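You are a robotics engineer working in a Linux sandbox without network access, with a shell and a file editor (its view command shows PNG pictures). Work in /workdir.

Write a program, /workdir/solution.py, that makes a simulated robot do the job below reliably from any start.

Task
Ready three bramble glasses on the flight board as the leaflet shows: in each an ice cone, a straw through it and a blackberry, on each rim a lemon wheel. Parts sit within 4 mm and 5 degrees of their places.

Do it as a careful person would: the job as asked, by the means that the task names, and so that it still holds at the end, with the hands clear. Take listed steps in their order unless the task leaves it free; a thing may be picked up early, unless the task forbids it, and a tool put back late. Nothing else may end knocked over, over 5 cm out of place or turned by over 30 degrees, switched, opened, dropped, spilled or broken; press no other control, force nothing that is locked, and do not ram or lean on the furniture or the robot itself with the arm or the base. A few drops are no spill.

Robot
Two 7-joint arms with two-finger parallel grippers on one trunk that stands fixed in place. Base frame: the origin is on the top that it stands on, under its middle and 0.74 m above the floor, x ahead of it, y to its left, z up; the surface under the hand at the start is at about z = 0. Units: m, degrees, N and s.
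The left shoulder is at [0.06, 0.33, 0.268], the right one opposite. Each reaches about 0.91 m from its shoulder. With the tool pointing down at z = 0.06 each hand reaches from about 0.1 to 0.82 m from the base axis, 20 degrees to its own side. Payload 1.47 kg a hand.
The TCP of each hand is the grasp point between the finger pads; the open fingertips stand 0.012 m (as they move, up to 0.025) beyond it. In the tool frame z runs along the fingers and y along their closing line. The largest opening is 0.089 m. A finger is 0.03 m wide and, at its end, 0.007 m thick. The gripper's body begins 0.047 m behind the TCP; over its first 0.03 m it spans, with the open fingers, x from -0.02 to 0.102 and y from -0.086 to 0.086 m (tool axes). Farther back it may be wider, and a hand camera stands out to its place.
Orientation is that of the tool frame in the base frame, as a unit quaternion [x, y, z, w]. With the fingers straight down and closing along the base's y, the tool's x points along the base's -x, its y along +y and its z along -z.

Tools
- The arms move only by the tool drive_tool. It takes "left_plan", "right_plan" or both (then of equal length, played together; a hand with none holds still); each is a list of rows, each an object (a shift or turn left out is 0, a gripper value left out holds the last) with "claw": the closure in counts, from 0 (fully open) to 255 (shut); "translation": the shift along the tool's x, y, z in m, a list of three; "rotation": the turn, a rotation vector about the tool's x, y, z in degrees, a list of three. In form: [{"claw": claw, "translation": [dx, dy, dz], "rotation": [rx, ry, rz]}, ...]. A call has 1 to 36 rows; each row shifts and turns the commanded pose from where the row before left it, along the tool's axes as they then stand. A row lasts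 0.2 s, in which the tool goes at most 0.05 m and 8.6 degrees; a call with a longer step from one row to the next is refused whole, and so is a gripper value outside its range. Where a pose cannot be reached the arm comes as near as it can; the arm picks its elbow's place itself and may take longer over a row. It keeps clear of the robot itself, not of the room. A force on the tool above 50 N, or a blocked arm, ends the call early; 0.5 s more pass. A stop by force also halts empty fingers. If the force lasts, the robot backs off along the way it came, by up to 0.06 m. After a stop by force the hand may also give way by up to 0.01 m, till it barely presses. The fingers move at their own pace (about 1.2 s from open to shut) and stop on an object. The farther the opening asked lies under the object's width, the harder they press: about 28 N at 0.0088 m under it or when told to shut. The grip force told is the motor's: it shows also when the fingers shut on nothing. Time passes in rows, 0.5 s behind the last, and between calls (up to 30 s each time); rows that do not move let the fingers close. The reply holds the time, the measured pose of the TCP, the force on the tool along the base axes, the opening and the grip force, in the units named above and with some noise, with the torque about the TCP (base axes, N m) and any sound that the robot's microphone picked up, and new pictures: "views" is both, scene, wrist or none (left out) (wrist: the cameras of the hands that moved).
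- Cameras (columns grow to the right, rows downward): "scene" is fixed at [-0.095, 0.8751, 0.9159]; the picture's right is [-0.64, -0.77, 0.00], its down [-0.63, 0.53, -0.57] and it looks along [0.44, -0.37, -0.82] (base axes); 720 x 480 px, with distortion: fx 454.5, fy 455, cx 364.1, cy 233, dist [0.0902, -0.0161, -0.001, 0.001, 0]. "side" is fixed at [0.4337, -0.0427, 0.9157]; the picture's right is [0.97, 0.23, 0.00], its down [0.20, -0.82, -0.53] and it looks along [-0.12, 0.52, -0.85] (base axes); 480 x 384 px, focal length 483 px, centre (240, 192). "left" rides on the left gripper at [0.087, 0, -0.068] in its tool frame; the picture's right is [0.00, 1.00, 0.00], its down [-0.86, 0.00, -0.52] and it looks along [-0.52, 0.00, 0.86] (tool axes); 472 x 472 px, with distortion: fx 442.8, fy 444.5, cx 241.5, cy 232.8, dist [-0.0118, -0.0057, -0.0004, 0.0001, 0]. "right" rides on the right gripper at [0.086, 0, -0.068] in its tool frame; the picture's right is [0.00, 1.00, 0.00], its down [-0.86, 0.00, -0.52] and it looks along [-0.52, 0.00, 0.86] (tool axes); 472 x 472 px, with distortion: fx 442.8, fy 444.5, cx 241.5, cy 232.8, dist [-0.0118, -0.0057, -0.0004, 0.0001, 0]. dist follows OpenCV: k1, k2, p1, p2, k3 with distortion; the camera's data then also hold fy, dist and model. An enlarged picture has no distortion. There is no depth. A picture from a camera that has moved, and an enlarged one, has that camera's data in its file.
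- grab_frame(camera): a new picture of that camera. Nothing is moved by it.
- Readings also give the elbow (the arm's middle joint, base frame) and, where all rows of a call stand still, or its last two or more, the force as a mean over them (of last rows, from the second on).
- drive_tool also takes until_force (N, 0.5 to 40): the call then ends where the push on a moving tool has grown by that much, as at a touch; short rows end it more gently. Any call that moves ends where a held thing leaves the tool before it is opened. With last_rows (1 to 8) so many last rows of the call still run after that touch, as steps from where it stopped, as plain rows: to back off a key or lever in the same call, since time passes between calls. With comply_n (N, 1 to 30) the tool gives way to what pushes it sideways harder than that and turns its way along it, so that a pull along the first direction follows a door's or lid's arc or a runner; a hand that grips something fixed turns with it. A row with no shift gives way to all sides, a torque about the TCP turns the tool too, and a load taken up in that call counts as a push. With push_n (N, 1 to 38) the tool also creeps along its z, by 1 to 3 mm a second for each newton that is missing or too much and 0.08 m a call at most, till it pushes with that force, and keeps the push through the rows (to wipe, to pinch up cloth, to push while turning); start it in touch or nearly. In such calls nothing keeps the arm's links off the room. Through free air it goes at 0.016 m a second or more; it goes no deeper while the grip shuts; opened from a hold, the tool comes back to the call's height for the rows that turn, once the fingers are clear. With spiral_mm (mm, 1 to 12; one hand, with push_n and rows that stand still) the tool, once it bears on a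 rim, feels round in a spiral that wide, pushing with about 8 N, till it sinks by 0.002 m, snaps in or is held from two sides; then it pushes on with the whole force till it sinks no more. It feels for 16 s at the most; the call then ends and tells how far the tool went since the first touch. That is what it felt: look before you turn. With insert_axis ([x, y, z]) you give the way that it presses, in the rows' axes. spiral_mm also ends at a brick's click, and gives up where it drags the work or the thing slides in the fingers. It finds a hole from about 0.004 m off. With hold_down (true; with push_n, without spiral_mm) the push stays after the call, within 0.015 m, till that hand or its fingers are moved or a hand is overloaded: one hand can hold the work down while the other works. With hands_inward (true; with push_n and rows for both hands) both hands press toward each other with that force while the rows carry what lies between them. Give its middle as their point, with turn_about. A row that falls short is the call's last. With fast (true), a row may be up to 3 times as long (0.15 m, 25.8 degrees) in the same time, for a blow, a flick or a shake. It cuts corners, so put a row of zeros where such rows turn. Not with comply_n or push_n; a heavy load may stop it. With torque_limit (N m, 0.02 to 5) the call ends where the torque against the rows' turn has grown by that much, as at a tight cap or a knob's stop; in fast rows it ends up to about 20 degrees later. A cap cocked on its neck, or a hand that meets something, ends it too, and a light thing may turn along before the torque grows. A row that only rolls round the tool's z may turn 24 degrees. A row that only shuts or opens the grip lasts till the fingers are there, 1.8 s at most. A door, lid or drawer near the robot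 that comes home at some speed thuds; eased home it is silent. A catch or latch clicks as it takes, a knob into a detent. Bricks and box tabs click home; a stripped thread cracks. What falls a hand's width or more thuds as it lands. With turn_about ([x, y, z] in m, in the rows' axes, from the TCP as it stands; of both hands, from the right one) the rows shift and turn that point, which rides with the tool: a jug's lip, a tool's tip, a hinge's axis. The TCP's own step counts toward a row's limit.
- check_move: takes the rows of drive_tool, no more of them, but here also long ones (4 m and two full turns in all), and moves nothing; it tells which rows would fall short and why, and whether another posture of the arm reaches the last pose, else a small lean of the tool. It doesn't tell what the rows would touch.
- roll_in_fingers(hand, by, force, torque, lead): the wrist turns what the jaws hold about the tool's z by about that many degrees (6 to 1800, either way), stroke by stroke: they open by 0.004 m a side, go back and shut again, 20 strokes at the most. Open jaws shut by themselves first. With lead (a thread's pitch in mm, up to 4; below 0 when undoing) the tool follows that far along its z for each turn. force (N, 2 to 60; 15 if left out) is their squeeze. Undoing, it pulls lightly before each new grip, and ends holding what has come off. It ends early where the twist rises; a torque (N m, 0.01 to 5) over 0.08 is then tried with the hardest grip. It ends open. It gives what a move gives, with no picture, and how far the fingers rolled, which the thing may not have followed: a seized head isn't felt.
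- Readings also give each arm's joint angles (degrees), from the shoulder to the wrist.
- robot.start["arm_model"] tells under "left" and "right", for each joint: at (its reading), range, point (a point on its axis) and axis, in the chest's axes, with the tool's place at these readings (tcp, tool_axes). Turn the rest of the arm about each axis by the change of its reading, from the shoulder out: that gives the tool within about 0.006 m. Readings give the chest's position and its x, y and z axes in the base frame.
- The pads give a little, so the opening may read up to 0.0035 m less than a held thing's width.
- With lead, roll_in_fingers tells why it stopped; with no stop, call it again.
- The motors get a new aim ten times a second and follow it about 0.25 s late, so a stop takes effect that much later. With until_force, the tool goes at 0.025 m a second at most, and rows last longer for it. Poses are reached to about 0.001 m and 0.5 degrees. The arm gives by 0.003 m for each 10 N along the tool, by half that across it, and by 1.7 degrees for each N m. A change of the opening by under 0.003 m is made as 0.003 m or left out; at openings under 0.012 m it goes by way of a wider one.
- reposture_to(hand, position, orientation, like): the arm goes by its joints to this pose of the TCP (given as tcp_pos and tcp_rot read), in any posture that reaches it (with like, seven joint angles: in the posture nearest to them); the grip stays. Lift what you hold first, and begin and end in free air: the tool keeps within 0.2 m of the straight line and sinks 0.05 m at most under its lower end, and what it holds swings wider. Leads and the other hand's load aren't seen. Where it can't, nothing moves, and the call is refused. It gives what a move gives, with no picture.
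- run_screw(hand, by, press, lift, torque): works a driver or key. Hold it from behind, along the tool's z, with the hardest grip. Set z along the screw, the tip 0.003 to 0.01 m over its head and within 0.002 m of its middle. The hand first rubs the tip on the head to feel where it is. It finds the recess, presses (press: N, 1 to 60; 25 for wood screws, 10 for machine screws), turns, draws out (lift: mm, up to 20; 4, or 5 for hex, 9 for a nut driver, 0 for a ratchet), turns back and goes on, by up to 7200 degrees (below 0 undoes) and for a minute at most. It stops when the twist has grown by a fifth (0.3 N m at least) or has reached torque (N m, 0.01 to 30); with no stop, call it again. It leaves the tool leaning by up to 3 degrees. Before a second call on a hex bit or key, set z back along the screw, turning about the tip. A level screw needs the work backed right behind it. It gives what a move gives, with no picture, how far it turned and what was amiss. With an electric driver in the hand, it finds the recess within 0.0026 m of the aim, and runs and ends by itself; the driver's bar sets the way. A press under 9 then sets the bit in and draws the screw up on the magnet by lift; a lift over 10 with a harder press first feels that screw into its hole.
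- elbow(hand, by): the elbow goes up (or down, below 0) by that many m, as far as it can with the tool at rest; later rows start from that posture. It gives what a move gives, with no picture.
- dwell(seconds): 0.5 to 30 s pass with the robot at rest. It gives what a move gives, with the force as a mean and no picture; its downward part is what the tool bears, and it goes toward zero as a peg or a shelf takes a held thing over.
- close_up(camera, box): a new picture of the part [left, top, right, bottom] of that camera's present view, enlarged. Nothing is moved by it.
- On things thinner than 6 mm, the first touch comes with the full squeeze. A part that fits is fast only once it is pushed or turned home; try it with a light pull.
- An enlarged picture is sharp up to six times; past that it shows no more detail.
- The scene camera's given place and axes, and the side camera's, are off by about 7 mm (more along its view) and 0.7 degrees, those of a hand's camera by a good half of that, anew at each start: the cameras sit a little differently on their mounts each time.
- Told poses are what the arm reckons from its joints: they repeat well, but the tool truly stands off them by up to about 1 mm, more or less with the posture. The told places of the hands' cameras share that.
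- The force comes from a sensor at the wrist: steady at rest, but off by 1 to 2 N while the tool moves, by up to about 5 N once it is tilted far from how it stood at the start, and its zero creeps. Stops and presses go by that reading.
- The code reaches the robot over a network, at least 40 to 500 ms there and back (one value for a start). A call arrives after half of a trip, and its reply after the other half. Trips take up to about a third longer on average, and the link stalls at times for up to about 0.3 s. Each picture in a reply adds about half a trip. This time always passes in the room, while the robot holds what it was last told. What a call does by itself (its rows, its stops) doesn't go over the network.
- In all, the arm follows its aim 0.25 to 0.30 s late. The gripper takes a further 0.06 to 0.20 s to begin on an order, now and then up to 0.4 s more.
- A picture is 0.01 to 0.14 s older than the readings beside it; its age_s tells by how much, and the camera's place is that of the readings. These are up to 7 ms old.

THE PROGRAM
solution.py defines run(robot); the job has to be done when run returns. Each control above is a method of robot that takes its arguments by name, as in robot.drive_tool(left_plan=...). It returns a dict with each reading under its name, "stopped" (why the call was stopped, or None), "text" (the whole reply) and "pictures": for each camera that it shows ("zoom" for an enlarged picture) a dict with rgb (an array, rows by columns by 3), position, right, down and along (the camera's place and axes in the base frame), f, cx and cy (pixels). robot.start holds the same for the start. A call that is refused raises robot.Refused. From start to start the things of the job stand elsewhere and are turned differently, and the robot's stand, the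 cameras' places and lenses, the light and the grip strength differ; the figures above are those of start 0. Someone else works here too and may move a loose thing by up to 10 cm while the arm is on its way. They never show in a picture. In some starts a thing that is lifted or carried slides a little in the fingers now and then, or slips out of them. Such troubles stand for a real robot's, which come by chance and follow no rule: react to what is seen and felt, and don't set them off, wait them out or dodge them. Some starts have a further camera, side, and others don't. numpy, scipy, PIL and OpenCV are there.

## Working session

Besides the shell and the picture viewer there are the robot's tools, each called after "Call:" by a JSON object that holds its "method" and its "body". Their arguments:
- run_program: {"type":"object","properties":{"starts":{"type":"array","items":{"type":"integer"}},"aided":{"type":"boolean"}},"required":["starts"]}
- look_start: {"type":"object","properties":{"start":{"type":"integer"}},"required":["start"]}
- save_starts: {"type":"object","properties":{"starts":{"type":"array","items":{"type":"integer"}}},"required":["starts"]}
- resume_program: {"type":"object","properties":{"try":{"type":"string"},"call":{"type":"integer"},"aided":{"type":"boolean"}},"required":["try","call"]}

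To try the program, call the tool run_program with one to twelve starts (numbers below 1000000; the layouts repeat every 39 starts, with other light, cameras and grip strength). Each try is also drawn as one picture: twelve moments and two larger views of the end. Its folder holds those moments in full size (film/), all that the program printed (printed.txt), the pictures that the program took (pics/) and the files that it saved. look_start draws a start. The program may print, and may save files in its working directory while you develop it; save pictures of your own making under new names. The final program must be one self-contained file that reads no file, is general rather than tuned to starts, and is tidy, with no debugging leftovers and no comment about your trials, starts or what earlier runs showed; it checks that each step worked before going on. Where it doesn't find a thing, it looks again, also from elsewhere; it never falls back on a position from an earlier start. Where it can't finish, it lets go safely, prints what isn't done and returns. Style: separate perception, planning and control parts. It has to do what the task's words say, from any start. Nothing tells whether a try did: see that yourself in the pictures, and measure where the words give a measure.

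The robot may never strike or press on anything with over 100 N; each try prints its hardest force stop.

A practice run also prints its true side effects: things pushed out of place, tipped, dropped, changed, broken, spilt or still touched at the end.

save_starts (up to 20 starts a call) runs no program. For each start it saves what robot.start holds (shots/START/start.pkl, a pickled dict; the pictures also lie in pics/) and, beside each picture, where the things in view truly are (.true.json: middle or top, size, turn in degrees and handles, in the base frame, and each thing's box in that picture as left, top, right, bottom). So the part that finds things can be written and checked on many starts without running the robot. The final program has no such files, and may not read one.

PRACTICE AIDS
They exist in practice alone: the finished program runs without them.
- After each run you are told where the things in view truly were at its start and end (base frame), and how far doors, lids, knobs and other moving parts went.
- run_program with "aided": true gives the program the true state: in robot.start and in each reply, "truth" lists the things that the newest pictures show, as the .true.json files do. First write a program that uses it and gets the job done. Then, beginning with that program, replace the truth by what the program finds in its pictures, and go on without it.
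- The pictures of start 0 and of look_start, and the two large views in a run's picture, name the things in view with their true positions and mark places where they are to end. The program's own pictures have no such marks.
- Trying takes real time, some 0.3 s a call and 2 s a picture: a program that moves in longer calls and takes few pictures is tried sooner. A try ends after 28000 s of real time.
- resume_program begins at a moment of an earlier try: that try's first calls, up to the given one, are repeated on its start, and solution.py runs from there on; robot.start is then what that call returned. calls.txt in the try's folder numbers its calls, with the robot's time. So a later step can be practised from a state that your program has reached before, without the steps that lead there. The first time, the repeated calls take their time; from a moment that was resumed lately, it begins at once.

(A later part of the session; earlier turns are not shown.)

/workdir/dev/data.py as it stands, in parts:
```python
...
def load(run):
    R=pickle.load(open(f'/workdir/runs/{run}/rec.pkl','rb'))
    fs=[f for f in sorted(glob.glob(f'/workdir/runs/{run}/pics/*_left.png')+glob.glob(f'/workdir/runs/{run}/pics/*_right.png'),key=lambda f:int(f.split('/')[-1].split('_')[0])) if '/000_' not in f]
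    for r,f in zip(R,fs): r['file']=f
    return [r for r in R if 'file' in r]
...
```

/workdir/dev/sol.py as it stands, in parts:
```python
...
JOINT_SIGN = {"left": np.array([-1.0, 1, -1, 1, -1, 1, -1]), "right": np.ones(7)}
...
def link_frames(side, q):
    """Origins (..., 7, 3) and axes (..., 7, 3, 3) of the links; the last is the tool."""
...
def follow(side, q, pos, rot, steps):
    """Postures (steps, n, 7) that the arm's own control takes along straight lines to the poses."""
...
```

```bash
cd /workdir && cat parts/26_scene.py parts/24_find.py; cat dev/debug.py dev/l.sh dev/s.sh dev/build.py dev/slip.py
```

```text
class Station:
    """One seat of the board, with the parts that have been put there."""

    def __init__(self, board, index):
        self.board, self.index, self.parts = board, index, {}

    @property
    def seat(self):
        return self.board.pose.apply([self.index * SEAT_PITCH, 0, 0])

    def awaits(self, kind):
        """Whether a part of this kind is still to be placed or checked, has its support, and supports nothing."""
        return (not (kind in self.parts and self.parts[kind].checked) and all(k in self.parts for k in RESTS_ON[kind])
                and not any(kind in RESTS_ON[k] for k in self.parts))

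    def base(self, kind):
        """The part that receives one of this kind."""
        return self.board if kind is GLASS else self.parts[CONE if kind is STRAW else GLASS]

    def receivers(self, kind):
        """What the fingers may come close to when they work on a part of this kind here."""
        return [self.parts.get(GLASS), self.parts.get(CONE) if kind in (STRAW, BERRY) else None]

    def axis(self, kind):
        """A point on the axis round which a part of this kind is placed."""
        return self.seat if kind is GLASS else self.base(kind).pos


class Scene:
    """What is believed about the room and the job's things."""

    def __init__(self):
        self.room = Room()
        self.board = None
        self.direction = 0.0    # the leaflet's long axis, from the board's; the board looks the same from both ends
        self.stations = []
        self.stock = []         # the parts that are not on the board
        self.empty_places = []  # where a part was believed to be, and was not

    def set_board(self, board):
        self.board = board
        self.stations = sorted((Station(board, index) for index in (-1, 0, 1)),
                               key=lambda station: level_distance(station.seat, SHOULDER["left"]))

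    def move_board(self, pose):
        """The board was found elsewhere; what stands on it has gone along."""
        change = pose @ self.board.pose.inverse()
        for part in self.placed() + [self.board]:
            part.pose = change @ part.pose

    @property
    def yaw(self):
        return self.board.pose.yaw + self.direction

    def target(self, kind, station):
        """Where a part of this kind is wanted now.

        A falling berry wedges the cone aside, and can be let down but not raised: till it is in, the cone leads."""
        axis = station.axis(kind)
        if kind is CONE and BERRY not in station.parts:
            axis = axis + CONE_LEAD * heading(self.yaw + BERRY.bearing)
        return Target(kind, axis, self.yaw)

    def misfit(self, part, station):
        """How far a placed part is from its place, as a shift and as an angle."""
        place = self.target(part.kind, station).poses()[0]
        turn = abs(wrap(part.pose.yaw - place.yaw, np.pi)) if part.kind is WHEEL else 0.0
        return part.pos - place.pos, max(part.pose.tilt, turn)

    def placed(self, kind=None):
        return [part for station in self.stations for part in station.parts.values() if kind in (None, part.kind)]

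    def stocked(self, kind):
        return [part for part in self.stock if part.kind is kind]

    def hiding(self, part):
        """The placed parts that can hide this one. A glass's wall bends the light too much for what is inside it."""
        return [other for other in self.placed()
                if other is not part and (other.kind is not GLASS or part.kind in (BOARD, CONE, BERRY))]

    def forget(self, part):
        """The part is no longer where it was; nor is what rested on it."""
        self.stock = [other for other in self.stock if other is not part]
        for station in self.stations:
            if station.parts.get(part.kind) is part:
                station.parts = {kind: other for kind, other in station.parts.items()
                                 if part.kind not in (kind, *RESTS_ON[kind])}

    def posts(self, without=()):
        parts = self.stock + self.placed() + [self.board]
        return np.vstack([np.zeros((0, 4))] + [part.posts() for part in parts if part and part not in without])

    def obstacles(self, part, station):
        """The posts to keep clear of in taking the part, and those in putting it in its place at the station."""
        placing = self.posts([part] + station.receivers(part.kind))
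        return placing if level_distance(part.pos, station.seat) < RIM_RADIUS + 0.005 else self.posts([part]), placing

    def clearing(self, part):
        """A few roomy places on the bare table where the part could stand, or a straw lie."""
        places, posts, chosen = self.room.clearings(), self.posts([part]), []
        leeway = (np.linalg.norm(places[:, None] - posts[:, :2], axis=2) - posts[:, 2]).min(1)
        reach = np.linalg.norm(places - SHOULDER["left"][:2], axis=1)
        merit = np.minimum(np.minimum(leeway, self.room.wall_y - places[:, 1]), 0.16) - 0.3 * np.abs(reach - 0.42)
        for k in np.argsort(-merit):
            roomy = leeway[k] > 0.04 + part.kind.height / 2
            if roomy and len(chosen) < 6 and all(level_distance(places[k], other) > 0.08 for other in chosen):
                chosen.append(places[k])
        tilts = {WHEEL: WHEEL_ROLLS, STRAW: [np.pi / 2]}.get(part.kind, [0.0])
        height = STRAW_RADIUS if part.kind is STRAW else part.kind.height / 2
        return Spots(part.kind, [Pose(at_height(place, height), rot_z(yaw) @ rot_y(tilt))
                                 for place, yaw, tilt in product(chosen, np.arange(8) * np.pi / 4, tilts)])


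# ======================================================================================
# Perception: the camera's errors, the room and the parts
# ======================================================================================

def learn_wood(camera, views):
    """Sets the camera's idea of the wood to the commonest tint on the table before the robot."""
    grid = Grid((0.1, -0.3), (0.48, 0.48), 0.005)
    for reach in (0.3, 0.15, 0.1):
        tints = np.concatenate([np.stack([grid.warp(view, view.masked(tint), 0).ravel() for tint in view.tints()], 1)
                                for view in views])
        near = tints[np.linalg.norm(tints, axis=1) < reach]
        if len(near) > 200:
            camera.wood = camera.wood + np.median(near, 0)
    for view in views:
        view.channels.clear()


def calibrate(camera, views, landmarks, hiding):
    """Sets the camera's mount so that its pictures agree on parts that stand at known heights; corrects those too.

    `hiding` gives the parts that may stand before a landmark."""
    def moved(part, change):
        return Pose(part.pos + [*change[:2], 0], rot_z(change[2]) @ part.pose.rot)

    def residuals(x):
        out = [x[:3] / 0.005, x[3:6] / 0.008, x[6:] / 0.05]
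        for part, found, change in zip(landmarks, matches, x[6:].reshape(-1, 3)):
            pose = moved(part, change)
            out += [((trace.view.project(pose.apply(trace.points), x[:6]) - pixels) * trace.normals).sum(1) * np.sqrt(trust)
                    for trace, pixels, trust in found]
        return np.concatenate(out)

    for spread in (0.006, 0.003, 0.002):
        fits = [[fit_standing(part, [view.among(hiding(part))], spread) for view in views] for part in landmarks]
        matches = [[match for fit in row if fit.confirms(part.kind) and fit.shown > 0.4 for match in fit.matches]
                   for part, row in zip(landmarks, fits)]
        solved = least_squares(residuals, np.r_[camera.mount, np.zeros(3 * len(landmarks))], loss="soft_l1", x_scale=0.003)
        camera.mount = solved.x[:6]
        for part, change in zip(landmarks, solved.x[6:].reshape(-1, 3)):
            part.pose = moved(part, change)


class Room:
    """The free space over the table, as far as it was seen: between the side wall, the easels and the back wall."""
    EASEL_SLOPE, EASEL_TOP, CLUTTER_TOP, HOLDER_TOP = 0.57, 0.3, 0.19, 0.03
    PLAN = Grid((0.1, -1.0), (0.85, 1.3), 0.005)
    XS, YS = (low + 0.005 * np.arange(count) for low, count in zip(PLAN.low, PLAN.shape))

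    def __init__(self):
        self.wall_y = 0.48
        self.back_x = 0.66
        self.free_x = np.full(len(self.YS), 0.47)   # for each y, how far ahead the table is free
        self.clutter_y = 2.0                        # to the right of this, unknown things may stand
        self.bare = np.zeros(self.PLAN.shape)       # for each cell, how far round it the table is bare

    def measure(self, views):
        """Widens the free space to where the bare wood ends; small things that stand on the wood do not end it."""
        plans = np.array([self.PLAN.warp(view, view.channel("wood"), 0) for view in views])
        bare = ndimage.binary_opening(np.nan_to_num(plans).max(0) > 0.5, np.ones((3, 3)))
        self.wall_y = self.YS[bare[self.XS < 0.45].mean(0) > 0.3].max(initial=self.wall_y)
        self.back_x = self.XS[bare.sum(1) > 10].max(initial=self.back_x + 0.02) - 0.02
        ahead = self.XS > 0.4
        blocked = cv2.morphologyEx(np.uint8(~bare), cv2.MORPH_OPEN, np.ones((25, 25), np.uint8))[ahead]
        seen = np.isfinite(plans).any(0)[ahead]
        ends = blocked.argmax(0)
        known = seen[ends, np.arange(len(ends))] & blocked.any(0)
        self.free_x = np.where(known, self.XS[ahead][ends], np.maximum(self.XS[ahead][ends], self.free_x))
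        self.free_x[self.YS > self.wall_y - 0.02] = self.back_x
        wood = np.nansum(plans, 0) / (np.isfinite(plans).sum(0) + 0.01)
        self.bare = self.PLAN.cell * ndimage.distance_transform_edt(ndimage.median_filter(wood, 7) > 0.62)

    def clearings(self):
        """Places with bare table all round."""
        places = self.PLAN.places(np.argwhere(self.bare[::4, ::4] > 0.045) * 4)
        return places[self.admits(places.T, -0.05) & (places[:, 1] > self.clutter_y)]

    def admits(self, point, leeway=0.0):
        """Whether a part could stand here."""
        return (point[0] < np.interp(point[1], self.YS, self.free_x) + leeway) & (point[1] < self.wall_y)

    def gap(self, centres, radii):
        """The least gap (n) between balls (n, k, 3) and the room. Only thin parts may come down to the table."""
        x, y, z = centres[..., 0], centres[..., 1], centres[..., 2]
        row, column = (np.clip(np.round((value - cells[0]) / self.PLAN.cell).astype(int), 0, len(cells) - 1)
                       for value, cells in ((x, self.XS), (y, self.YS)))
        free_x = ndimage.minimum_filter1d(self.free_x, 13)[column]
        easel = np.maximum((free_x + self.EASEL_SLOPE * z - x) / np.hypot(1, self.EASEL_SLOPE), z - self.EASEL_TOP)
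        clutter = np.maximum(y - self.clutter_y, z - self.CLUTTER_TOP)
        floor = z - np.where(radii < 0.02, -0.03, np.where(self.bare[row, column] > radii, 0.003, self.HOLDER_TOP))
        gap = np.min([self.wall_y - y, self.back_x - x, easel, clutter, floor], 0)
        return (gap - radii).min(-1)


def find_standing(kind, views, grid, room):
    """The standing parts of one kind that the views show on the grid, the likeliest first.

    Stock is laid out in rows, so a part with a neighbour at the holder's pitch is likelier than one without."""
    found = []
    for score, place in search(kind, views, grid, kind.stock_height, 0.002):
        showing = [view for view in views if view.shows(place + kind.height / 2 * UP)]
        yaws = np.arange(0, np.pi, 0.4) if kind in (WHEEL, BERRY) else [0.0]
        fit = max((fit_standing(Part(kind, standing(place, yaw)), showing, 0.003) for yaw in yaws),
                  key=lambda fit: fit.quality)
        if room.admits(place) and fit.quality > 0.6 * LEAST_QUALITY[kind]:
            found.append((np.sqrt(score) * fit.quality ** 2, Part(kind, fit.pose)))

    def merit(entry):
        in_row = any(abs(level_distance(entry[1].pos, other.pos) - kind.pitch) < 0.003 and worth > entry[0] / 3
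                     for worth, other in found)
        return entry[0] * (1 + 2 * in_row)

    parts = []
    for _, part in sorted(found, key=merit, reverse=True):
        if all(level_distance(part.pos, other.pos) > APART[kind] for other in parts):
            parts.append(part)
    return parts


def on_bare_table(part, views):
    """Whether there is wood all round the part's foot, and no tray."""
    ring = at_height(part.pos, 0) + circle(np.abs(SOLIDS[part.kind][:, 0]).max() + 0.004, 0, 24)
    wood = np.concatenate([sample(view.channel("wood"), view.project(ring))[~view.among([part]).hides(ring)] for view in views])
    return np.mean(wood > 0.5) > 0.7 * np.mean(np.isfinite(wood))


def find_loose(kind, views, grid, room):
    """The standing parts of one kind that the views confirm, in their holders or on the bare table."""
    parts = []
    for part in find_standing(kind, views, grid, room) if views else []:
        if kind in (CONE, BERRY) and on_bare_table(part, views):
            part.pose = standing(at_height(part.pos, kind.height / 2), part.pose.yaw)
        fit = fit_standing(part, views, 0.001)
        if fit.confirms(kind):
            parts.append(Part(kind, fit.pose))
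    return parts


def plain_in_all(part, views):
    """Whether there are two views or more, and each of them alone shows the part."""
    return len(views) > 1 and all(fit_standing(part, [view], 0.0003).confirms(part.kind) for view in views)


def flat_of(turns, widths, lean):
    """The turn at which the jaws would lie on two flats of a cone, from its widths between them at other turns.

    Leaning fingers touch it a little to the side of their closing line."""
    trials, aside = np.linspace(-0.5, 0.5, 61) * CONE_FLAT, np.arctan(CONE_TAPER * np.tan(lean))
    shape = sum(np.cos(CONE_FLAT / 2 - np.abs(wrap(turns - trials[:, None] + s, CONE_FLAT))) for s in (aside, -aside)) / 2
    return trials[(widths - np.mean(widths) * shape).std(1).argmin()]



import pickle, sys, time, traceback
np.set_printoptions(precision=1,suppress=True,linewidth=200)
LOG=open('log.txt','w'); REC=[]; G={'n':0,'truth':[],'clock':0}
NAMES={'serving glass':GLASS,'ice cone':CONE,'purple straw':STRAW,'lemon wheel':WHEEL,'garnish blackberry':BERRY,'flight board':BOARD}
def say(*a): print('%4d'%G['n'],*a,file=LOG,flush=True)
def mm(v): return np.round(np.asarray(v,float)*1000,1)
def caller(k=2):
    f=sys._getframe(k); out=[]
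    while f and len(out)<3:
        if f.f_code.co_name not in ('measured','sight','go_to_best','wrapped','<lambda>','<listcomp>','<genexpr>','traced'): out.append(f.f_code.co_name)
        f=f.f_back
    return out
_call=Rig.call
def call(self,control,**a):
    try: r=_call(self,control,**a)
    except Refusal as e: say('   refusal',control,str(e)[:90],caller()); raise
    except Dropped: G['n']+=1; say('   DROPPED',control,self.reply['stopped'][:40],mm(self.reply[G['job'].worker.hand.side+'_tcp_pos'])); raise
    G['n']+=1; G['clock']=r.get('clock',G['clock'])
    if 'truth' in r and control=='grab_frame': G['truth']=r['truth']
    heard=[l for l in r['text'].split('\n') if 'heard' in l]
    if heard or (r['stopped'] and 'asked' not in r['stopped'] and 'it sank' not in r['stopped']): say('   !!',control,r['stopped'],heard,mm(self.reply[G['job'].worker.hand.side+'_tcp_pos']))
    if control=='check_move' and 'fall short' in r['text']: say('   short:',r['text'][:160].replace('\n',' '))
    return r
Rig.call=call
_view=Hand.view
def view(self):
    v=_view(self); v.truth=G['truth']; v.index=len(REC)
    REC.append(dict(side=self.side,n=G['n'],tag='/'.join(caller()),truth=v.truth,tool=(v.tool.pos,v.tool.rot),opening=v.opening,cam={k:x for k,x in self.rig.reply['pictures'][self.side].items() if k!='rgb'},q=self.posture,mount=self.camera.mount,wood=self.camera.wood,fits=[]))
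    return v
Hand.view=view
def err(kind,pose,truth):
    c=[t for t in truth if NAMES.get(t['name']) is kind]
    if not c: return ''
    t=min(c,key=lambda t:np.linalg.norm(t['centre']-pose.pos))
    return 'ERR %s tilt %d'%(mm(pose.pos-t['centre']),t['tilt'])+(' yaw %.0f'%np.degrees(wrap(pose.yaw-np.radians(t['yaw']),np.pi)) if kind in(WHEEL,BERRY,BOARD) else '')
def trace_fit(name):
    f=globals()[name]
    def traced(part,views,*a,**k):
        fit=f(part,views,*a,**k); who=caller()[0]; V=views if isinstance(views,list) else [views]
        if who not in ('plain_in_all','calibrate','find_standing','find_fallen','fit_fallen') and V:
            REC[V[-1].index]['fits'].append((name,part.kind.name,(part.pose.pos,part.pose.rot),(fit.pose.pos,fit.pose.rot),fit.quality))
            say('  v%d %s %s %s q %.2f sh %.2f%s moved %s tilt %.1f'%(V[-1].index,who,name[4:],part.kind.name,fit.quality,fit.shown,'' if fit.confirms(part.kind) else ' UNCONFIRMED',mm(fit.pose.pos-part.pos),np.degrees(fit.pose.tilt)),err(part.kind,fit.pose,V[-1].truth))
        return fit
    globals()[name]=traced
for name in [n for n in list(globals()) if n.startswith('fit_') and n!='fit_outline']: trace_fit(name)
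def trace(cls,name,after=None,before=None):
    if not hasattr(cls,name): return
    f=getattr(cls,name)
    def wrapped(self,*a,**k):
        if before: say(*before(self,*a,**k))
        try: r=f(self,*a,**k)
        except Setback as e: say('  SETBACK in',name,type(e).__name__,e); raise
        if after: say(*after(self,r,*a,**k))
        return r
    setattr(cls,name,wrapped)
_next=Job.next_step
def next_step(self):
    r=_next(self)
    if r and r!=G.get('step'): say('==',r[0].name,r[1].index,'t=%d'%G['clock'])
    G['step']=r; return r
Job.next_step=next_step
trace(Job,'review',before=lambda s:('== review t=%d'%G['clock'],))
trace(Scout,'examine',after=lambda s,r,p:('  EXAMINED',r,mm(p.pos),'tilt %.0f'%np.degrees(p.pose.tilt),'lying' if p.lying else ''))
trace(Handler,'set_down',after=lambda s,r,sp:('  SETDOWN',mm(s.scene.stock[-1].pos),'tilt %.0f'%np.degrees(s.scene.stock[-1].pose.tilt)))
_jrun=Job.run
def jrun(self):
    try: _jrun(self)
    except Exception: say('Error',traceback.format_exc()); print(traceback.format_exc()[-600:]); raise
Job.run=jrun
for name in ('take','put','insert'): trace(Handler,name)
trace(Job,'check'); trace(Job,'bring')
trace(Handler,'shift_cone',before=lambda s,st,shift,e=None:('  SHIFT',mm(shift),'again' if e else '','skews',mm(s.skews)))
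trace(Hand,'settle_finely',after=lambda s,r,p,rot,d:('  fine %.2f'%((s.pos-p)@d*1000),mm(s.pos-p)))
trace(Scout,'inspect',after=lambda s,r,st,kinds:('  MISFIT',*['%s %s %.0f'%(k.name,mm(s.scene.misfit(st.parts[k],st)[0]),np.degrees(s.scene.misfit(st.parts[k],st)[1])) for k in kinds],'UNSEEN '+str([p.kind.name for p in r]) if r else ''))
trace(Scout,'find_board_again',after=lambda s,r:('board again',mm(s.scene.board.pos)))
def lost(s,r,k,*a,**kw):
    T={}
    for r in REC[-6:]:
        for t in r['truth']:
            if NAMES.get(t['name']) is k: T[tuple(t['centre'])]=t
    return ('TRUE',k.name,['%s %d'%(mm(t['centre']).round().astype(int),t['tilt']) for t in T.values()])
trace(Job,'search',after=lost)
trace(Scout,'orient',after=lambda s,r:('ORIENT',s.hand.side,mm(s.hand.camera.mount)))
trace(Arm,'park',after=lambda s,r:('park',s.hand.side,mm(s.hand.pos)))
_flat=flat_of
def flat_of(t,w,l):
    r=_flat(t,w,l); say('  flat %.1f lean %.0f'%(np.degrees(r),np.degrees(l)),np.round(w*1000,2).tolist()); return r
trace(Worker,'effort',after=lambda s,r,p,*a:('  eff',s.hand.side,'%.1f'%r) if caller(3)[0] in ('assign',) else ('',))
trace(Job,'garnish_effort',after=lambda s,r,d:('effort %.1f %.1f'%(d,r),))
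trace(Scout,'take_stock',after=lambda s,r,k,*a,**kw:('stock',k.name,[mm(p.pos).round().tolist() for p in s.scene.stocked(k)]))
trace(Scout,'survey',after=lambda s,r:('room %.2f %.2f %.2f'%(s.room.wall_y,s.room.back_x,s.room.clutter_y),'mount',mm(s.hand.camera.mount)))
trace(Hand,'close_on',after=lambda s,r,*a:('  closed %.1f mm %.1f N lean %.0f'%(s.opening*1000,s.squeeze,np.degrees(np.arcsin(-s.rot[2,0]))),))
trace(Hand,'close_gently',after=lambda s,r,*a:('  closed %.1f mm %.1f N lean %.0f t=%d'%(s.opening*1000,s.squeeze,np.degrees(np.arcsin(-s.rot[2,0])),G['clock']),))
trace(Hand,'bearing_side',after=lambda s,r,*a:('  side',(r*100).round(),'toolx',(s.rot[:,0]*100).round()))
trace(Hand,'move',after=lambda s,r,*a,**k:('   moved',mm(s.pos),s.reading('wrist_force'),mm(s.reading('moment'))) if caller(3)[0]=='bearing_side' else ('',))
trace(Hand,'feel_toward',after=lambda s,r,p,*a,**k:('  feel',r,mm(s.pos-p),s.reading('wrist_force'),'lean %.0f'%np.degrees(np.arcsin(-s.rot[2,0]))))
trace(Arm,'travel',after=lambda s,r,*a,**k:('  travel cost %.1f'%r.cost,caller(3)[0]) if r.cost>3 else ('',))
_say=say
def say(*a):
    if a!=('',): _say(*a)
_rep=Hand.reposture
def rep(self,q):
    a=self.posture
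    try: _rep(self,q)
    except Refusal: raise
    except Setback: say('  BLOCK from',np.degrees(a),'to',np.degrees(q),'at',np.degrees(self.posture)); raise
    if np.abs(self.posture-q).max()>.035: say('  OFFPOSTURE',np.degrees(q),'got',np.degrees(self.posture-q))
Hand.reposture=rep
_init=Job.__init__
def init(self,robot): _init(self,robot); G['job']=self
Job.__init__=init
_run=run
def run(robot):
    try: _run(robot)
    except Exception: say(traceback.format_exc()); print(traceback.format_exc()[-600:])
    finally:
        j=G['job']; say('UNDONE',j.undone()) if j.undone() else 0; pickle.dump(REC,open('rec.pkl','wb')); say('end t=%d cpu %d'%(G['clock'],time.process_time()))
        if j.scene.board: pickle.dump(dict(board=(j.scene.board.pos,j.scene.board.pose.yaw),direction=j.scene.direction),open('end.pkl','wb'))
        T={}
        for r in REC[-8:]:
            for t in r['truth']: T[t['name'],tuple(t['centre'])]=t
        b=[t for t in T.values() if t['name']=='flight board']
        if b and j.scene.board:
            b=b[0]; yaw=np.radians(b['yaw']); yaw+=np.pi*(np.cos(yaw-j.scene.board.pose.yaw-j.scene.direction)<0)
            for kind in KINDS:
                out=[]
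                for i in (-1,0,1):
                    f=Target(kind,b['centre']+i*SEAT_PITCH*heading(yaw),yaw).poses()[0]; c=[t for t in T.values() if NAMES.get(t['name']) is kind]
                    t=min(c,key=lambda t:np.linalg.norm(t['centre']-f.pos),default=None)
                    out.append('none' if t is None else '%s %d'%(mm(t['centre']-f.pos).round().astype(int),t['tilt'])+('/%.0f'%np.degrees(wrap(np.radians(t['yaw'])-f.yaw,np.pi)) if kind in(WHEEL,BERRY) else ''))
                say('FINAL',kind.name.ljust(12),*out)
#!/bin/bash
# notable events only
for d in "$@"; do for r in /workdir/runs/$d*; do echo "## $(basename $r)"; python3 - $r/log.txt <<'P'
import sys,re
out=''; cur=''; ev=[]
def flush():
    global out,ev
    if ev: out+='\n'+cur+' '+' '.join(ev[:7])+(' ...%d more'%(len(ev)-7) if len(ev)>7 else '')
    ev=[]
worst={}; last=''
for l in open(sys.argv[1]):
    n,l=l[:5].strip(),re.sub(r'\s+',' ',l[5:].strip()).replace('[ ','[').replace(' ]',']')
    if l.startswith('=='): flush(); cur=n+' '+re.sub(r' t=.*','',l[3:])+':'; mis=0
    elif l.startswith('FINAL'):
        flush()
        v=[[float(x) for x in m.split()] for m in re.findall(r'\[([^\]]*)\]',l)]
        bad=len(v)<3 or any(sum(x*x for x in a)**.5>3.2 for a in v) or ('berry' not in l and any(abs(int(x))>4 for m in re.findall(r'\] (\d+)/?(-?\d+)?',l) for x in m if x))
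        if bad: out+='\n'+l
    elif l.startswith('end'): flush(); out+='\n'+l
    elif l.startswith('MISFIT'):
        mis+=1
        if mis>1 and 'berry' not in l or mis>2 or 'UNSEEN' in l: ev.append('redo'+re.sub(r'MISFIT [a-z ]+','',l))
    elif re.match(r'SETBACK in (bring|check|insert|set_down|search)|SETDOWN|EXAMINED|!!|DROP|.*Error|UNDONE|board again|TRUE',l):
        if l!=last or True: ev.append('<'+n+' '+l.replace('SETBACK in ','').replace('Setback ','').replace('Missing ','').replace(' was not found',' n/f')[:110 if l.startswith('TRUE') else 60]+'>')
        last=l
flush()
print(out.strip('\n'))
P
done; done
#!/bin/bash
# s.sh RUN FROM TO
awk -v a=$2 -v b=$3 '$1+0>=a && $1+0<=b' /workdir/runs/$1/log.txt | sed -E 's/ +/ /g; s/\[ /[/g; s/ \]/]/g; s/ tilt 0\.0//; s/ tilt 0$//; s/ sh 1\.00//; s/(sight_load|standing) //; s/ice cone/cone/; s/lemon wheel/wheel/; s/blackberry/berry/; s/UNCONFIRMED/UNC/' | cut -c1-${4:-130}
import glob,sys
src=''.join(open(f).read() for f in sorted(glob.glob('/workdir/parts/*.py')))
open('/workdir/dev/sol.py','w').write(src)
extra=''.join('\n'+open(f).read() for f in sys.argv[1:])
open('/workdir/solution.py','w').write(src.rstrip('\n')+'\n'+extra)

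DROP={STRAW:(1,3),WHEEL:(1,3),BERRY:(1,)}
_put=Handler.put; G['puts']=Counter()
def put(self,station):
    k=self.load.kind; G['puts'][k]+=1; hand=self.hand
    if G['puts'][k] in DROP.get(k,()):
        rng=np.random.default_rng(int(hand.pos[0]*1e5)); p=hand.pos; d=at_height(station.seat-p,0); d*=rng.uniform(.15,.4)
        q=at_height(p,max(p[2],{STRAW:.31,CONE:.24,GLASS:.22}.get(k,.21)))
        rows=hand.rows_through([(q,hand.rot),(q+d,hand.rot)],.12); rows[-3]['claw']=Hand.claw(self.grip.wide)
        say('DROP test',k.name,mm(q+d)); hand.drive(rows+[{}]*8); raise Dropped
    return _put(self,station)
Handler.put=put
```

```bash
cd /workdir && ls runs | tail -8; dev/s.sh 059_start73 985 1030 170; cat dev/t41.py; cat dev/plantest.py
```

```text
056_start34
057_start43
057_start61
057_start73
057_start74
058_start73
059_start73
060_start0
 987 v201 approach berry q 0.60 moved [0.3 0.1 0.] ERR [0.9 0.7 0.] tilt 0 yaw -1
 991 feel False [0.2 0.2 0.4] [-0.8 0.3 0.5] lean -15
1002 closed 22.0 mm 0.6 N lean -15 t=1307
1003 v202 take gripped berry q 0.48 sh 0.75 moved [0.6 -0.2 -0.] ERR [0.5 0.5 -0.] tilt 0 yaw -0
1005 v203 held berry q 0.76 sh 0.79 moved [-0.3 -0. -0.2] tilt 0.2 ERR [0. 0.4 0.] tilt 0 yaw -0
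1006 OFFPOSTURE [133.3 -33.3 -56.4 132.2 -23.3 78.8 -17.3] got [-4.2 3.1 2.9 0.2 2.9 -1.2 -3.]
1007 OFFPOSTURE [162.2 -84.5 -38. 117.1 -28.2 98. 17.5] got [-38.6 30.9 -3.2 2.2 32.5 -9.8 -35.7]
1008 OFFPOSTURE [159.7 -46.2 -19.8 145.7 20.6 111.5 -20.6] got [-4.3 1.1 3. -0. 0.9 1.1 -2.7]
1009 OFFPOSTURE [164.4 -14.1 -1.6 123.2 -3.9 83.3 -39.5] got [-2.4 0.4 2.1 -0.4 0.5 0.3 -0.4]
1010 OFFPOSTURE [161.3 -56.7 -16.6 143.4 -19.7 98.1 -2.4] got [-5.9 1.2 3.2 0.4 2.3 -1.5 -3.7]
1011 OFFPOSTURE [160.7 -99.7 -33.6 164. -36. 112.7 35.2] got [-6.8 4. 1.1 0.8 2.1 -4.3 -5.6]
1012 travel cost 7.6 put
1013 v204 held berry q 0.73 sh 0.78 moved [0.2 -0.1 -0.2] tilt 15.2 ERR [0.4 0.9 -0.7] tilt 15 yaw 0
1013 v204 insert glass q 0.63 sh 0.89 moved [0.8 0. 0.] ERR [0.3 0.5 0.]
1014 !! drive_tool stopped in row 4 (left hand): the arm was blocked (upper arm on something outside); the commanded pose is now the measured one [] [45.8 184.6 156.7]
1014 SETBACK in move Setback the left hand was stopped: stopped in row 4 (left hand): the arm was blocked (upper arm on something outside); the commanded pose is now the 
1014 SETBACK in insert Setback the left hand was stopped: stopped in row 4 (left hand): the arm was blocked (upper arm on something outside); the commanded pose is now th
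1014 SETBACK in put Setback the left hand was stopped: stopped in row 4 (left hand): the arm was blocked (upper arm on something outside); the commanded pose is now the m
1014 SETBACK in bring Setback the left hand was stopped: stopped in row 4 (left hand): the arm was blocked (upper arm on something outside); the commanded pose is now the
1015 OFFPOSTURE [151.9 -56.1 -67. 163.1 -72.2 79.5 40.2] got [-3.3 5.2 2.5 0.5 2.3 -5.2 -1.6]
1019 v205 held berry q 0.05 sh 0.80 UNC moved [-0.4 -0.1 0.] tilt 0.2 ERR [-8. 45.4 90.] tilt 0 yaw -10
1019 SETBACK in set_down Dropped a part has slipped out of the fingers
1022 OFFPOSTURE [35.8 -1.6 4. 120.5 6.5 48.2 -24.] got [-2.4 -0.1 2.4 0.1 0.1 -0.1 -0.1]
1024 OFFPOSTURE [20.5 4.5 17.9 109.4 12.1 71.8 -116.] got [10.1 -0.1 -10.5 -0.2 0.9 0.4 -0.6]
1025 v207 find_loose berry q 0.73 moved [0. -0. 0.] ERR [0.3 0.4 0.] tilt 0 yaw -3
from data import *
import re
np.set_printoptions(precision=2)
D=pickle.load(open('/workdir/runs/060_start0/rep.pkl','rb'))
A,Q,Gt=(np.array([d[k] for d in D if d[3]==0]) for k in range(3))
def null(q):
    o,a=link_frames('left',q); ja=np.stack([a[:,k,:,2-k%2] for k in range(7)],1)*JOINT_SIGN['left'][:,None]
    J=np.concatenate([np.cross(ja,o[:,6:]-o),ja],2); u,s,v=np.linalg.svd(J); return u[:,:,6],s[:,5]
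REST=np.radians([-4,19,-4,86,0,51,4])
def feats(Q,A=None):
    n,smin=null(Q); pred=.0567*np.sum(n*(REST-Q),1); o,a=link_frames('left',Q)
    c,r=arm_balls('left',Q,hand_balls(.03)); link=np.r_[ARM_LINKS,np.full(len(hand_balls(.03)),6)]
    F=dict(pred=np.abs(pred),smin=smin,wrist=np.linalg.norm(o[:,4,:2]-SHOULDER['left'][:2],axis=1),tcp=np.linalg.norm(o[:,6,:2]-SHOULDER['left'][:2],axis=1),elz=o[:,3,2],wz=o[:,4,2],q2=Q[:,1],q6=Q[:,5],q4=Q[:,3],
      mast=ball_gaps(c[:,link>=2],r[link>=2],MAST_BALLS[:,:3],MAST_BALLS[:,3]),up=ball_gaps(c[:,link==6],r[link==6],c[:,link<=2],r[link<=2]),
      n1=np.abs(n[:,0]),n2=np.abs(n[:,1]),n5=np.abs(n[:,4]))
    if A is not None: F['move']=np.abs(A-Q).max(1)
    return F,pred
F,pred=feats(Q,A); dist=np.linalg.norm(Gt-Q,axis=1); bad=dist>np.abs(pred)*1.25+np.radians(4); print(bad.sum(),len(bad))
for k,v in F.items():
    rank=v.argsort().argsort()/len(v); print(k.ljust(6),'auc %.2f'%rank[bad].mean(),'bad',np.percentile(v[bad],[0,10,50,90,100]),'good',np.percentile(v[~bad],[1,10,50,90,99]))
B=np.radians([[159.7,-53.7,-44.7,90,-22.4,114,-54],[162.2,-84.5,-38,117.1,-28.2,98,17.5],[163.1,-79.9,-19.9,97.4,-2,146.8,46.5],[159,-87.1,-15.9,100.4,-32.8,108,15.7],[157.4,-78.3,-33.3,118.8,-28.5,92.9,9.1],[161.8,-93,-33.6,159.7,-35.9,104.4,0],[157,-104,-42.8,141.8,-23.3,122.2,-6.3],[158.7,-49.8,-50.8,80.1,-60.2,128.2,26.5]])
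G,_=feats(B); print({k:G[k] for k in ('smin','wrist','pred')})
for lo,hi in ((0,.02),(.02,.04),(.04,.06),(.06,.08),(.08,.1),(.1,.13),(.13,1)):
    s=(F['smin']>=lo)&(F['smin']<hi); print('smin',lo,hi,s.sum(),bad[s].sum())
print('-----')
np.set_printoptions(precision=0)
o,a=link_frames('left',Q); og,ag=link_frames('left',Gt)
def path(a,b):
    t=link_frames('left',np.linspace(a,b,21))[0][:,6]; L=t[-1]-t[0]; s=np.clip((t-t[0])@L/(L@L+1e-9),0,1)
    return np.linalg.norm(t-t[0]-s[:,None]*L,axis=1).max()*1000,(min(t[0,2],t[-1,2])-t[:,2].min())*1000
for i in sorted(np.where(bad)[0],key=lambda i:o[i,3,2]):
    if np.linalg.norm(o[i,3]-og[i,3])>.035: print(np.degrees(Q[i]),'el',(o[i,3]-SHOULDER['left'])*1000,'->',(og[i,3]-SHOULDER['left'])*1000,'wr',(o[i,4]-SHOULDER['left'])*1000,'dev %.0f sink %.0f'%path(A[i],Q[i]))
for lo,hi in ((.3,.33),(.33,.36),(.36,.4),(.4,.45),(.45,.5),(.5,1)):
    s=(F['elz']>=lo)&(F['elz']<hi); print('elz',lo,hi,s.sum(),bad[s].sum())
print('=====')
np.set_printoptions(precision=2)
harm=bad&(np.linalg.norm(o[:,3]-og[:,3],axis=1)>.03); rise=o[:,4,2]-o[:,3,2]
for lo,hi in ((-1,0),(0,.1),(.1,.15),(.15,.18),(.18,.2),(.2,.22),(.22,.24),(.24,.27),(.27,.3),(.3,1)):
    s=(rise>=lo)&(rise<hi); print('rise',lo,hi,s.sum(),bad[s].sum(),harm[s].sum())
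ob=link_frames('left',B)[0]; print(ob[:,4,2]-ob[:,3,2])
Dm=np.load('off.npy'); oo=link_frames('left',np.radians(Dm[:,1:8]))[0]; r=oo[:,4,2]-oo[:,3,2]; print(np.c_[r,np.abs(Dm[:,8:]).max(1)][r>.17].T)
# the elbow against the line from shoulder to wrist
ax=unit(o[:,4]-o[:,0]); e=o[:,3]-o[:,0]; e-=ax*np.sum(e*ax,1)[:,None]; up=unit(UP-ax*ax[:,2:]); sw=np.degrees(np.arccos(np.sum(unit(e)*up,1)))
for name,v in (('swivel',sw/100),('e_z',e[:,2]),('rise',rise)):
    rank=v.argsort().argsort()/len(v); print(name,'auc %.3f'%rank[harm].mean(),np.percentile(v[harm],[0,5,10,50,90,95,100]),np.percentile(v[~bad],[1,10,50,90,99]))
print('#####')
n,_=null(Q); d=np.sum((Gt-Q)*n,1)
Q2,d2=np.radians(Dm[:,1:8]),np.radians(Dm[:,8:]); n2,_=null(Q2); d2=np.sum(d2*n2,1)
for rest in ([-4,19,-4,86,0,51,4],[0,19,0,86,0,51,0],[0,1,0,89,0,41.5,0]):
    for k in (.0567,.06):
        r=np.radians(rest); print(rest,k,np.degrees(np.percentile(np.abs(k*np.sum(n*(r-Q),1)-d),[25,50,75])),np.degrees(np.percentile(np.abs(k*np.sum(n2*(r-Q2),1)-d2),[25,50,75])))
m=o[:,3,2]-(o[:,0,2]+o[:,4,2])/2
for name,v in (('mid',-m),('rise',rise),('mix',rise-e[:,2]),('mix2',rise-.5*e[:,2])):
    print(name,*['%d%%: %.3f harm %d'%(p,np.percentile(v,p),harm[v<np.percentile(v,p)].sum()) for p in (60,70,75,80,85,90)],harm.sum())
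for b in ([132.4,-60.8,-39.2,120.1,-15.3,93.3,-11.2],[135.8,-59.8,-33,114.3,-24.5,127.5,6.3],[141.1,-69.4,-37.2,140.3,-17.7,101.7,10.3],[122.3,-51.8,-33.9,116.7,1.5,83.5,-20],[139.5,-64,-33.7,124.6,-11.7,95.1,-10.6],[144.2,-82.6,-46.2,140.1,-19.1,115.2,-20.2],[153.9,-95.7,-32.5,164.8,-33.9,108.4,29.6]):
    c,r=arm_balls('left',np.radians(b)[None],hand_balls(.03)); y=(c[0,:,1]+r)[:11]; print(y.argmax(),'%.3f'%y.max(),end='; ')
import sys,time,os; os.chdir('/workdir'); sys.path.insert(0,'dev')
import sol; from sol import *; from lay import truth; import pickle
NAMES={'serving glass':GLASS,'ice cone':CONE,'purple straw':STRAW,'lemon wheel':WHEEL,'garnish blackberry':BERRY}
rng=np.random.default_rng(int(os.environ.get('SEED',0)))
def room_of(T,r):
    cy=np.mean([t['centre'][1] for t in T['ice cone']]); r.wall_y=cy+.71
    fx=max(max(t['centre'][0] for t in T['lemon wheel']),max(t['centre'][0] for t in T['garnish blackberry']))+.05
    r.back_x=fx+.17; r.free_x[:]=r.back_x; r.free_x[(r.YS>cy+.04)&(r.YS<cy+.48)]=fx; r.free_x[r.YS<cy-.2]=fx
    X,Y=np.meshgrid(r.XS,r.YS,indexing='ij'); ok=(X<np.interp(Y,r.YS,r.free_x))&(Y<r.wall_y)
    for n,rad in (('ice cone',.05),('purple straw',.035),('lemon wheel',.04),('garnish blackberry',.04),('serving glass',.04)):
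        for t in T[n]: ok&=np.hypot(X-t['centre'][0],Y-t['centre'][1])>rad
    b=T['flight board'][0]; a=np.radians(b['yaw']); u,v=X-b['centre'][0],Y-b['centre'][1]
    ok&=(np.abs(u*np.cos(a)+v*np.sin(a))>.165)|(np.abs(v*np.cos(a)-u*np.sin(a))>.055); r.bare=.005*ndimage.distance_transform_edt(ok)
    r.clutter_y=min(t['centre'][1] for t in T['purple straw'])-.06
class FH(Hand):
    def __init__(s,rig,side): s.side=side; s.camera=Camera(); s.q=np.radians(rig.reply[side+'_joint angles']); s.o=FULL_OPENING
    pos=property(lambda s:link_frames(s.side,s.q)[0][6]); rot=property(lambda s:link_frames(s.side,s.q)[1][6]); posture=property(lambda s:s.q); opening=property(lambda s:s.o)
    def reposture(s,q): s.q=q
    def can_reach(s,p): return True
    def move(s,pos,rot=None,speed=0):
        s.q=follow(s.side,s.q[None],pos[None],(s.rot if rot is None else rot)[None],4)[-1,0]
        if joint_margin(s.q)<0: EV.append('LIMIT')
    def settle_finely(s,p,r,d): s.move(p,r)
    def feel_toward(s,p,*a): s.move(p); return False
    def set_opening(s,o): s.o=o; return o
    def view(s): return V(s.pose)
class V:
    def __init__(s,t): s.tool=t
    def among(s,p): return s
FH.squeeze=property(lambda s:0); sol.Hand=FH
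Handler.sight=lambda *a:True; Handler.learn_skew=lambda *a:None
def sl(s,v):
    s.held=Pose(s.held.pos+rng.normal(0,.0004,3),s.held.rot); s.load.pose=v.tool@s.held
Handler.sight_load=sl
def close(s,g): s.hand.o=np.mean(g.holds); return True
Handler.close=close
def lower(s,t): s.hand.move(t.pos,t.rot); EV.append('%s%d'%(s.hand.side[0],round(np.degrees(np.arcsin(-t.rot[2,0]))))); return True
Handler.lower=lower
sol.fit_gripped=lambda p,v:Fit(p.pose,1,1,[]); sol.flat_of=lambda t,w,l:(EV.append('f30') if l>.3 else 0,rng.uniform(-.26,.26))[1]
def inspect(s,st,kinds):
    side=s.scene.yaw+kinds[-1].bearing; sides=(side-1.1,side+1.1) if kinds[-1].offset else (None,None)
    n=len(s.look_twice(at_height(st.seat,.11),.22,(.45,.3,.6),sides))
    if n<2: EV.append('VIEWS%d'%n)
    return []
Scout.inspect=inspect
def orient(s):
    n=len(s.look_round_board()); s.oriented=True
    if n<4: EV.append('orient%d'%n)
Scout.orient=orient
def survey(s):
    room_of(T,s.room); b=T['flight board'][0]; s.scene.set_board(Part(BOARD,standing(b['centre'],np.radians(b['yaw']))))
    s.scene.stock=[Part(k,standing(t['centre'],np.radians(t['yaw']))) for n,k in NAMES.items() for t in T[n]]; orient(s)
Scout.survey=survey
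Job.true_cone=lambda s,st:s.worker.handler.shift_cone(st,.001*heading(rng.uniform(0,6.3)))
def lbd(s,st):
    try: s.worker.handler.shift_cone(st,.001*heading(s.scene.yaw+BERRY.bearing+np.pi+CONE_FLAT))
    except NoWay: EV.append('TWOFLATS'); s.worker.handler.shift_cone(st,.002*heading(s.scene.yaw+BERRY.bearing+np.pi+2*CONE_FLAT))
Job.let_berry_down=lbd; Scout.examine=lambda *a:True
Scout.take_stock=lambda *a,**k:None
_rec=Job.recover
def rec(s,sb,*a):
    import traceback; EV.append('<%s:%s>'%(s.worker.hand.side[0],[f.name for f in traceback.extract_tb(sb.__traceback__) if f.name not in('work','travel','go_to_best','<lambda>')][:2])); _rec(s,sb,*a)
Job.recover=rec
_next=Job.next_step; LAST=[None]
def nxt(s):
    r=_next(s)
    if r and r[0] is not LAST[0]: EV.append('|'); LAST[0]=r[0]
    return r
Job.next_step=nxt
_sd=Handler.set_down
def sd(s,sp): EV.append('SETDOWN'); _sd(s,sp)
Handler.set_down=sd
class R:
    Refused=KeyError
for s in map(int,sys.argv[1:] if __name__=='__main__' else []):
    T=truth(s); R.start=pickle.load(open(f'shots/{s}/start.pkl','rb')); EV=[]; t0=time.time()
    try: j=Job(R); j.run(); j.withdraw(); EV+=j.undone()
    except Exception as e: import traceback; EV.append('CRASH '+traceback.format_exc()[-300:])
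    print(s,' '.join(EV).replace("'",''),'%ds'%(time.time()-t0),flush=True)
```

```bash
cd /workdir && sed -n 1008,1018p runs/059_start73/calls.txt | cut -c1-420; ls runs/059_start73; cat dev/probe.py
```

```text
1008 1317.4 s reposture_to
1009 1319.0 s reposture_to
1010 1320.8 s reposture_to
1011 1322.5 s reposture_to
1012 1322.7 s check_move
1013 1322.8 s grab_frame
1014 1325.8 s drive_tool
1015 1328.9 s reposture_to
1016 1330.5 s reposture_to
1017 1333.9 s reposture_to
1018 1334.1 s check_move
calls.txt
end.pkl
film
film.png
log.txt
pics
printed.txt
rec.pkl
solution.py
import pickle
def run(robot):
    j=Job(robot); j.scene.room.wall_y=.93; j.idle.arm.park(); arm=j.worker.arm; hand=j.worker.hand; D=[]; rng=np.random.default_rng(1)
    _rep=Hand.reposture
    def rep(s,q):
        a=s.posture
        try: _rep(s,q); D.append((a,q,s.posture,0))
        except Refusal: D.append((a,q,s.posture,1)); raise
        except Setback: D.append((a,q,s.posture,2)); raise
    Hand.reposture=rep; balls=hand_balls(.03); hand.set_opening(.03)
    while len(D)<1100:
        pos=np.array([rng.uniform(0,.42),rng.uniform(0,.7),rng.uniform(.26,.38)]); rot=tool_axes(rng.uniform(0,6.3),rng.uniform(-.7,.7))
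        q=postures('left',pos,rot)
        if not len(q): continue
        q=q[arm.space().gap(q,balls)>.002]; q=q[link_frames('left',q)[0][:,3,2]>.3]
        k=rng.choice([0,0,0,1,2,4,6,6,-1]); q=q[np.abs(q[:,k])>np.radians(70 if k==1 else 135)] if k>=0 else q
        if not len(q): continue
        try: arm.travel([Stand(rot,[pos],posture=q[rng.integers(len(q))])])
        except Setback as e: pass
    pickle.dump(D,open('rep.pkl','wb')); print(len(D),Counter(d[3] for d in D))
```

```bash
cd /workdir/dev && cat data.py | head -30; cat > t42.py <<'E'
from data import *
import glob,re
np.set_printoptions(precision=1,suppress=True,linewidth=200)
def null(side,q):
    o,a=link_frames(side,q); ja=np.stack([a[:,k,:,2-k%2] for k in range(7)],1)*JOINT_SIGN[side][:,None]
    J=np.concatenate([np.cross(ja,o[:,6:]-o),ja],2); u,s,v=np.linalg.svd(J); return u[:,:,6]
REST=np.radians([0,19,0,86,0,51,0]); out=[]
for d in sorted(glob.glob('/workdir/runs/05[79]_*')):
    R=pickle.load(open(d+'/rec.pkl','rb')); C={int(l.split()[0]):l.split()[3] for l in open(d+'/calls.txt') if l[0].isdigit() or l.strip()[0].isdigit()}
    for a,b in zip(R,R[1:]):
        between=[C.get(n) for n in range(a['n']+1,b['n'])]
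        if a['side']==b['side'] and between and all(c=='drive_tool' for c in between) and len(between)<5:
            s=a['side']; o,ax=link_frames(s,b['q']); p=follow(s,a['q'][None],o[6][None],ax[6][None],8)[-1]
            n=null(s,p)[0]; out.append((np.degrees(n@(b['q']-p[0])),np.degrees(n@(REST-p[0])),np.linalg.norm(a['tool'][0]-b['tool'][0]),len(between),np.linalg.norm(link_frames(s,p)[0][0,3]-o[3])))
out=np.array(out); print(len(out)); s=np.sign(out[:,1]); out[:,0]*=s; out[:,1]*=s
for lo,hi in ((0,10),(10,30),(30,60),(60,100),(100,200)):
    m=(out[:,1]>=lo)&(out[:,1]<hi); print(lo,hi,m.sum(),np.percentile(out[m,0],[0,10,50,90,100]) if m.any() else '',np.percentile(out[m,4]*1000,[50,90,100]) if m.any() else '')
m=out[:,1]>40; print(np.c_[out[m,0],out[m,1],out[m,2]*1000,out[m,3],out[m,4]*1000][:25])
E
python3 t42.py
```

```text
import sys,glob,pickle; sys.path.insert(0,'/workdir/dev')
import numpy as np, cv2
from PIL import Image
import os
if os.path.exists("/workdir/pics/m1.png"): os.remove("/workdir/pics/m1.png")
def load(run):
    R=pickle.load(open(f'/workdir/runs/{run}/rec.pkl','rb'))
    fs=[f for f in sorted(glob.glob(f'/workdir/runs/{run}/pics/*_left.png')+glob.glob(f'/workdir/runs/{run}/pics/*_right.png'),key=lambda f:int(f.split('/')[-1].split('_')[0])) if '/000_' not in f]
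    for r,f in zip(R,fs): r['file']=f
    return [r for r in R if 'file' in r]
def rgb(r): return np.array(Image.open(r['file']).convert('RGB'))
def montage(ims,cols,size,name):
    rows=(len(ims)+cols-1)//cols; M=Image.new('RGB',(size[0]*cols,size[1]*rows))
    for i,im in enumerate(ims): M.paste(Image.fromarray(im).resize(size,Image.LANCZOS),(i%cols*size[0],i//cols*size[1]))
    M.save('/workdir/pics/'+name)
from sol import *
np.set_printoptions(precision=2,suppress=True,linewidth=170)
NAMES={'serving glass':GLASS,'ice cone':CONE,'purple straw':STRAW,'lemon wheel':WHEEL,'garnish blackberry':BERRY}
RUNS=['014_start1','016_start35','016_start2','016_start4','016_start7','025_start6','025_start12','025_start22','025_start42']
def view(r,cam):
    v=View(cam,{**r['cam'],'rgb':rgb(r)},Pose(*r['tool']),r['opening']); v.rec=r; return v
def truths(views,kind):
    out=[]
    for v in views:
        for t in v.rec['truth']:
            if (NAMES.get(t['name']) is kind or t['name']==kind) and not any(level_distance(t['centre'],o['centre'])<.005 for o in out): out.append(t)
    return out
def crop(v,p,half,size=120):
    c=v.project(np.array(p)); h=half/v.pixel_size(np.array(p)); k=size/(2*h)
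    return cv2.warpAffine(v.rgb*np.where(v.seen>0,1,.5)[...,None].astype(np.float32),np.array([[k,0,size/2-k*c[0]],[0,k,size/2-k*c[1]]]),(size,size),flags=cv2.INTER_CUBIC).clip(0,255).astype(np.uint8)
272
0 10 54 [-0.3 -0.   0.1  0.3  0.5] [0.1 0.4 1.4]
10 30 78 [-5.1  0.2  0.4  0.7  6.5] [0.4 1.  5. ]
30 60 78 [-5.3  0.1  0.9  1.5  1.9] [0.9 2.9 4.1]
60 100 44 [-1.8 -0.2  0.9  2.1  2.5] [1.1 2.6 3.6]
100 200 18 [-0.5 -0.2  0.2  6.4 11.9] [ 1.1 22.1 39.1]
[[  1.5  72.   70.9   3.    0.6]
 [  2.5  60.1 109.9   1.    0.2]
 [  1.5  45.   95.8   3.    3.4]
 [  1.9  56.9  94.7   3.    2.3]
 [  0.2  89.4  75.4   3.    0.7]
 [  0.2  93.5  75.6   3.    0.8]
 [ -0.1  87.9 110.4   1.    0.4]
 [  0.3  84.8  75.    3.    0.9]
 [  0.4  85.4  74.4   3.    1.1]
 [ -0.2  82.6 110.    1.    0.6]
 [  0.2 117.8  88.4   3.    0.6]
 [  0.8  59.1  45.1   3.    2.6]
 [  0.   50.9  85.    1.    0.1]
 [  1.1  73.4  44.7   3.    3.6]
 [ -0.3  67.9  85.9   1.    0.9]
 [  0.2  42.2  14.9   2.    0.5]
 [  0.7  65.2  31.8   3.    2.4]
 [  0.9  45.3  62.8   3.    0.4]
 [  1.3  48.7  90.6   1.    0. ]
 [  1.   52.9  61.7   3.    0.7]
 [  0.8  44.5  90.2   1.    0.5]
 [  1.1  44.   62.1   3.    0.3]
 [  1.3  53.4  89.8   1.    1.2]
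 [ -1.8  71.2  15.3   2.    3.3]
 [  0.2  57.9  95.4   3.    0.5]]
```

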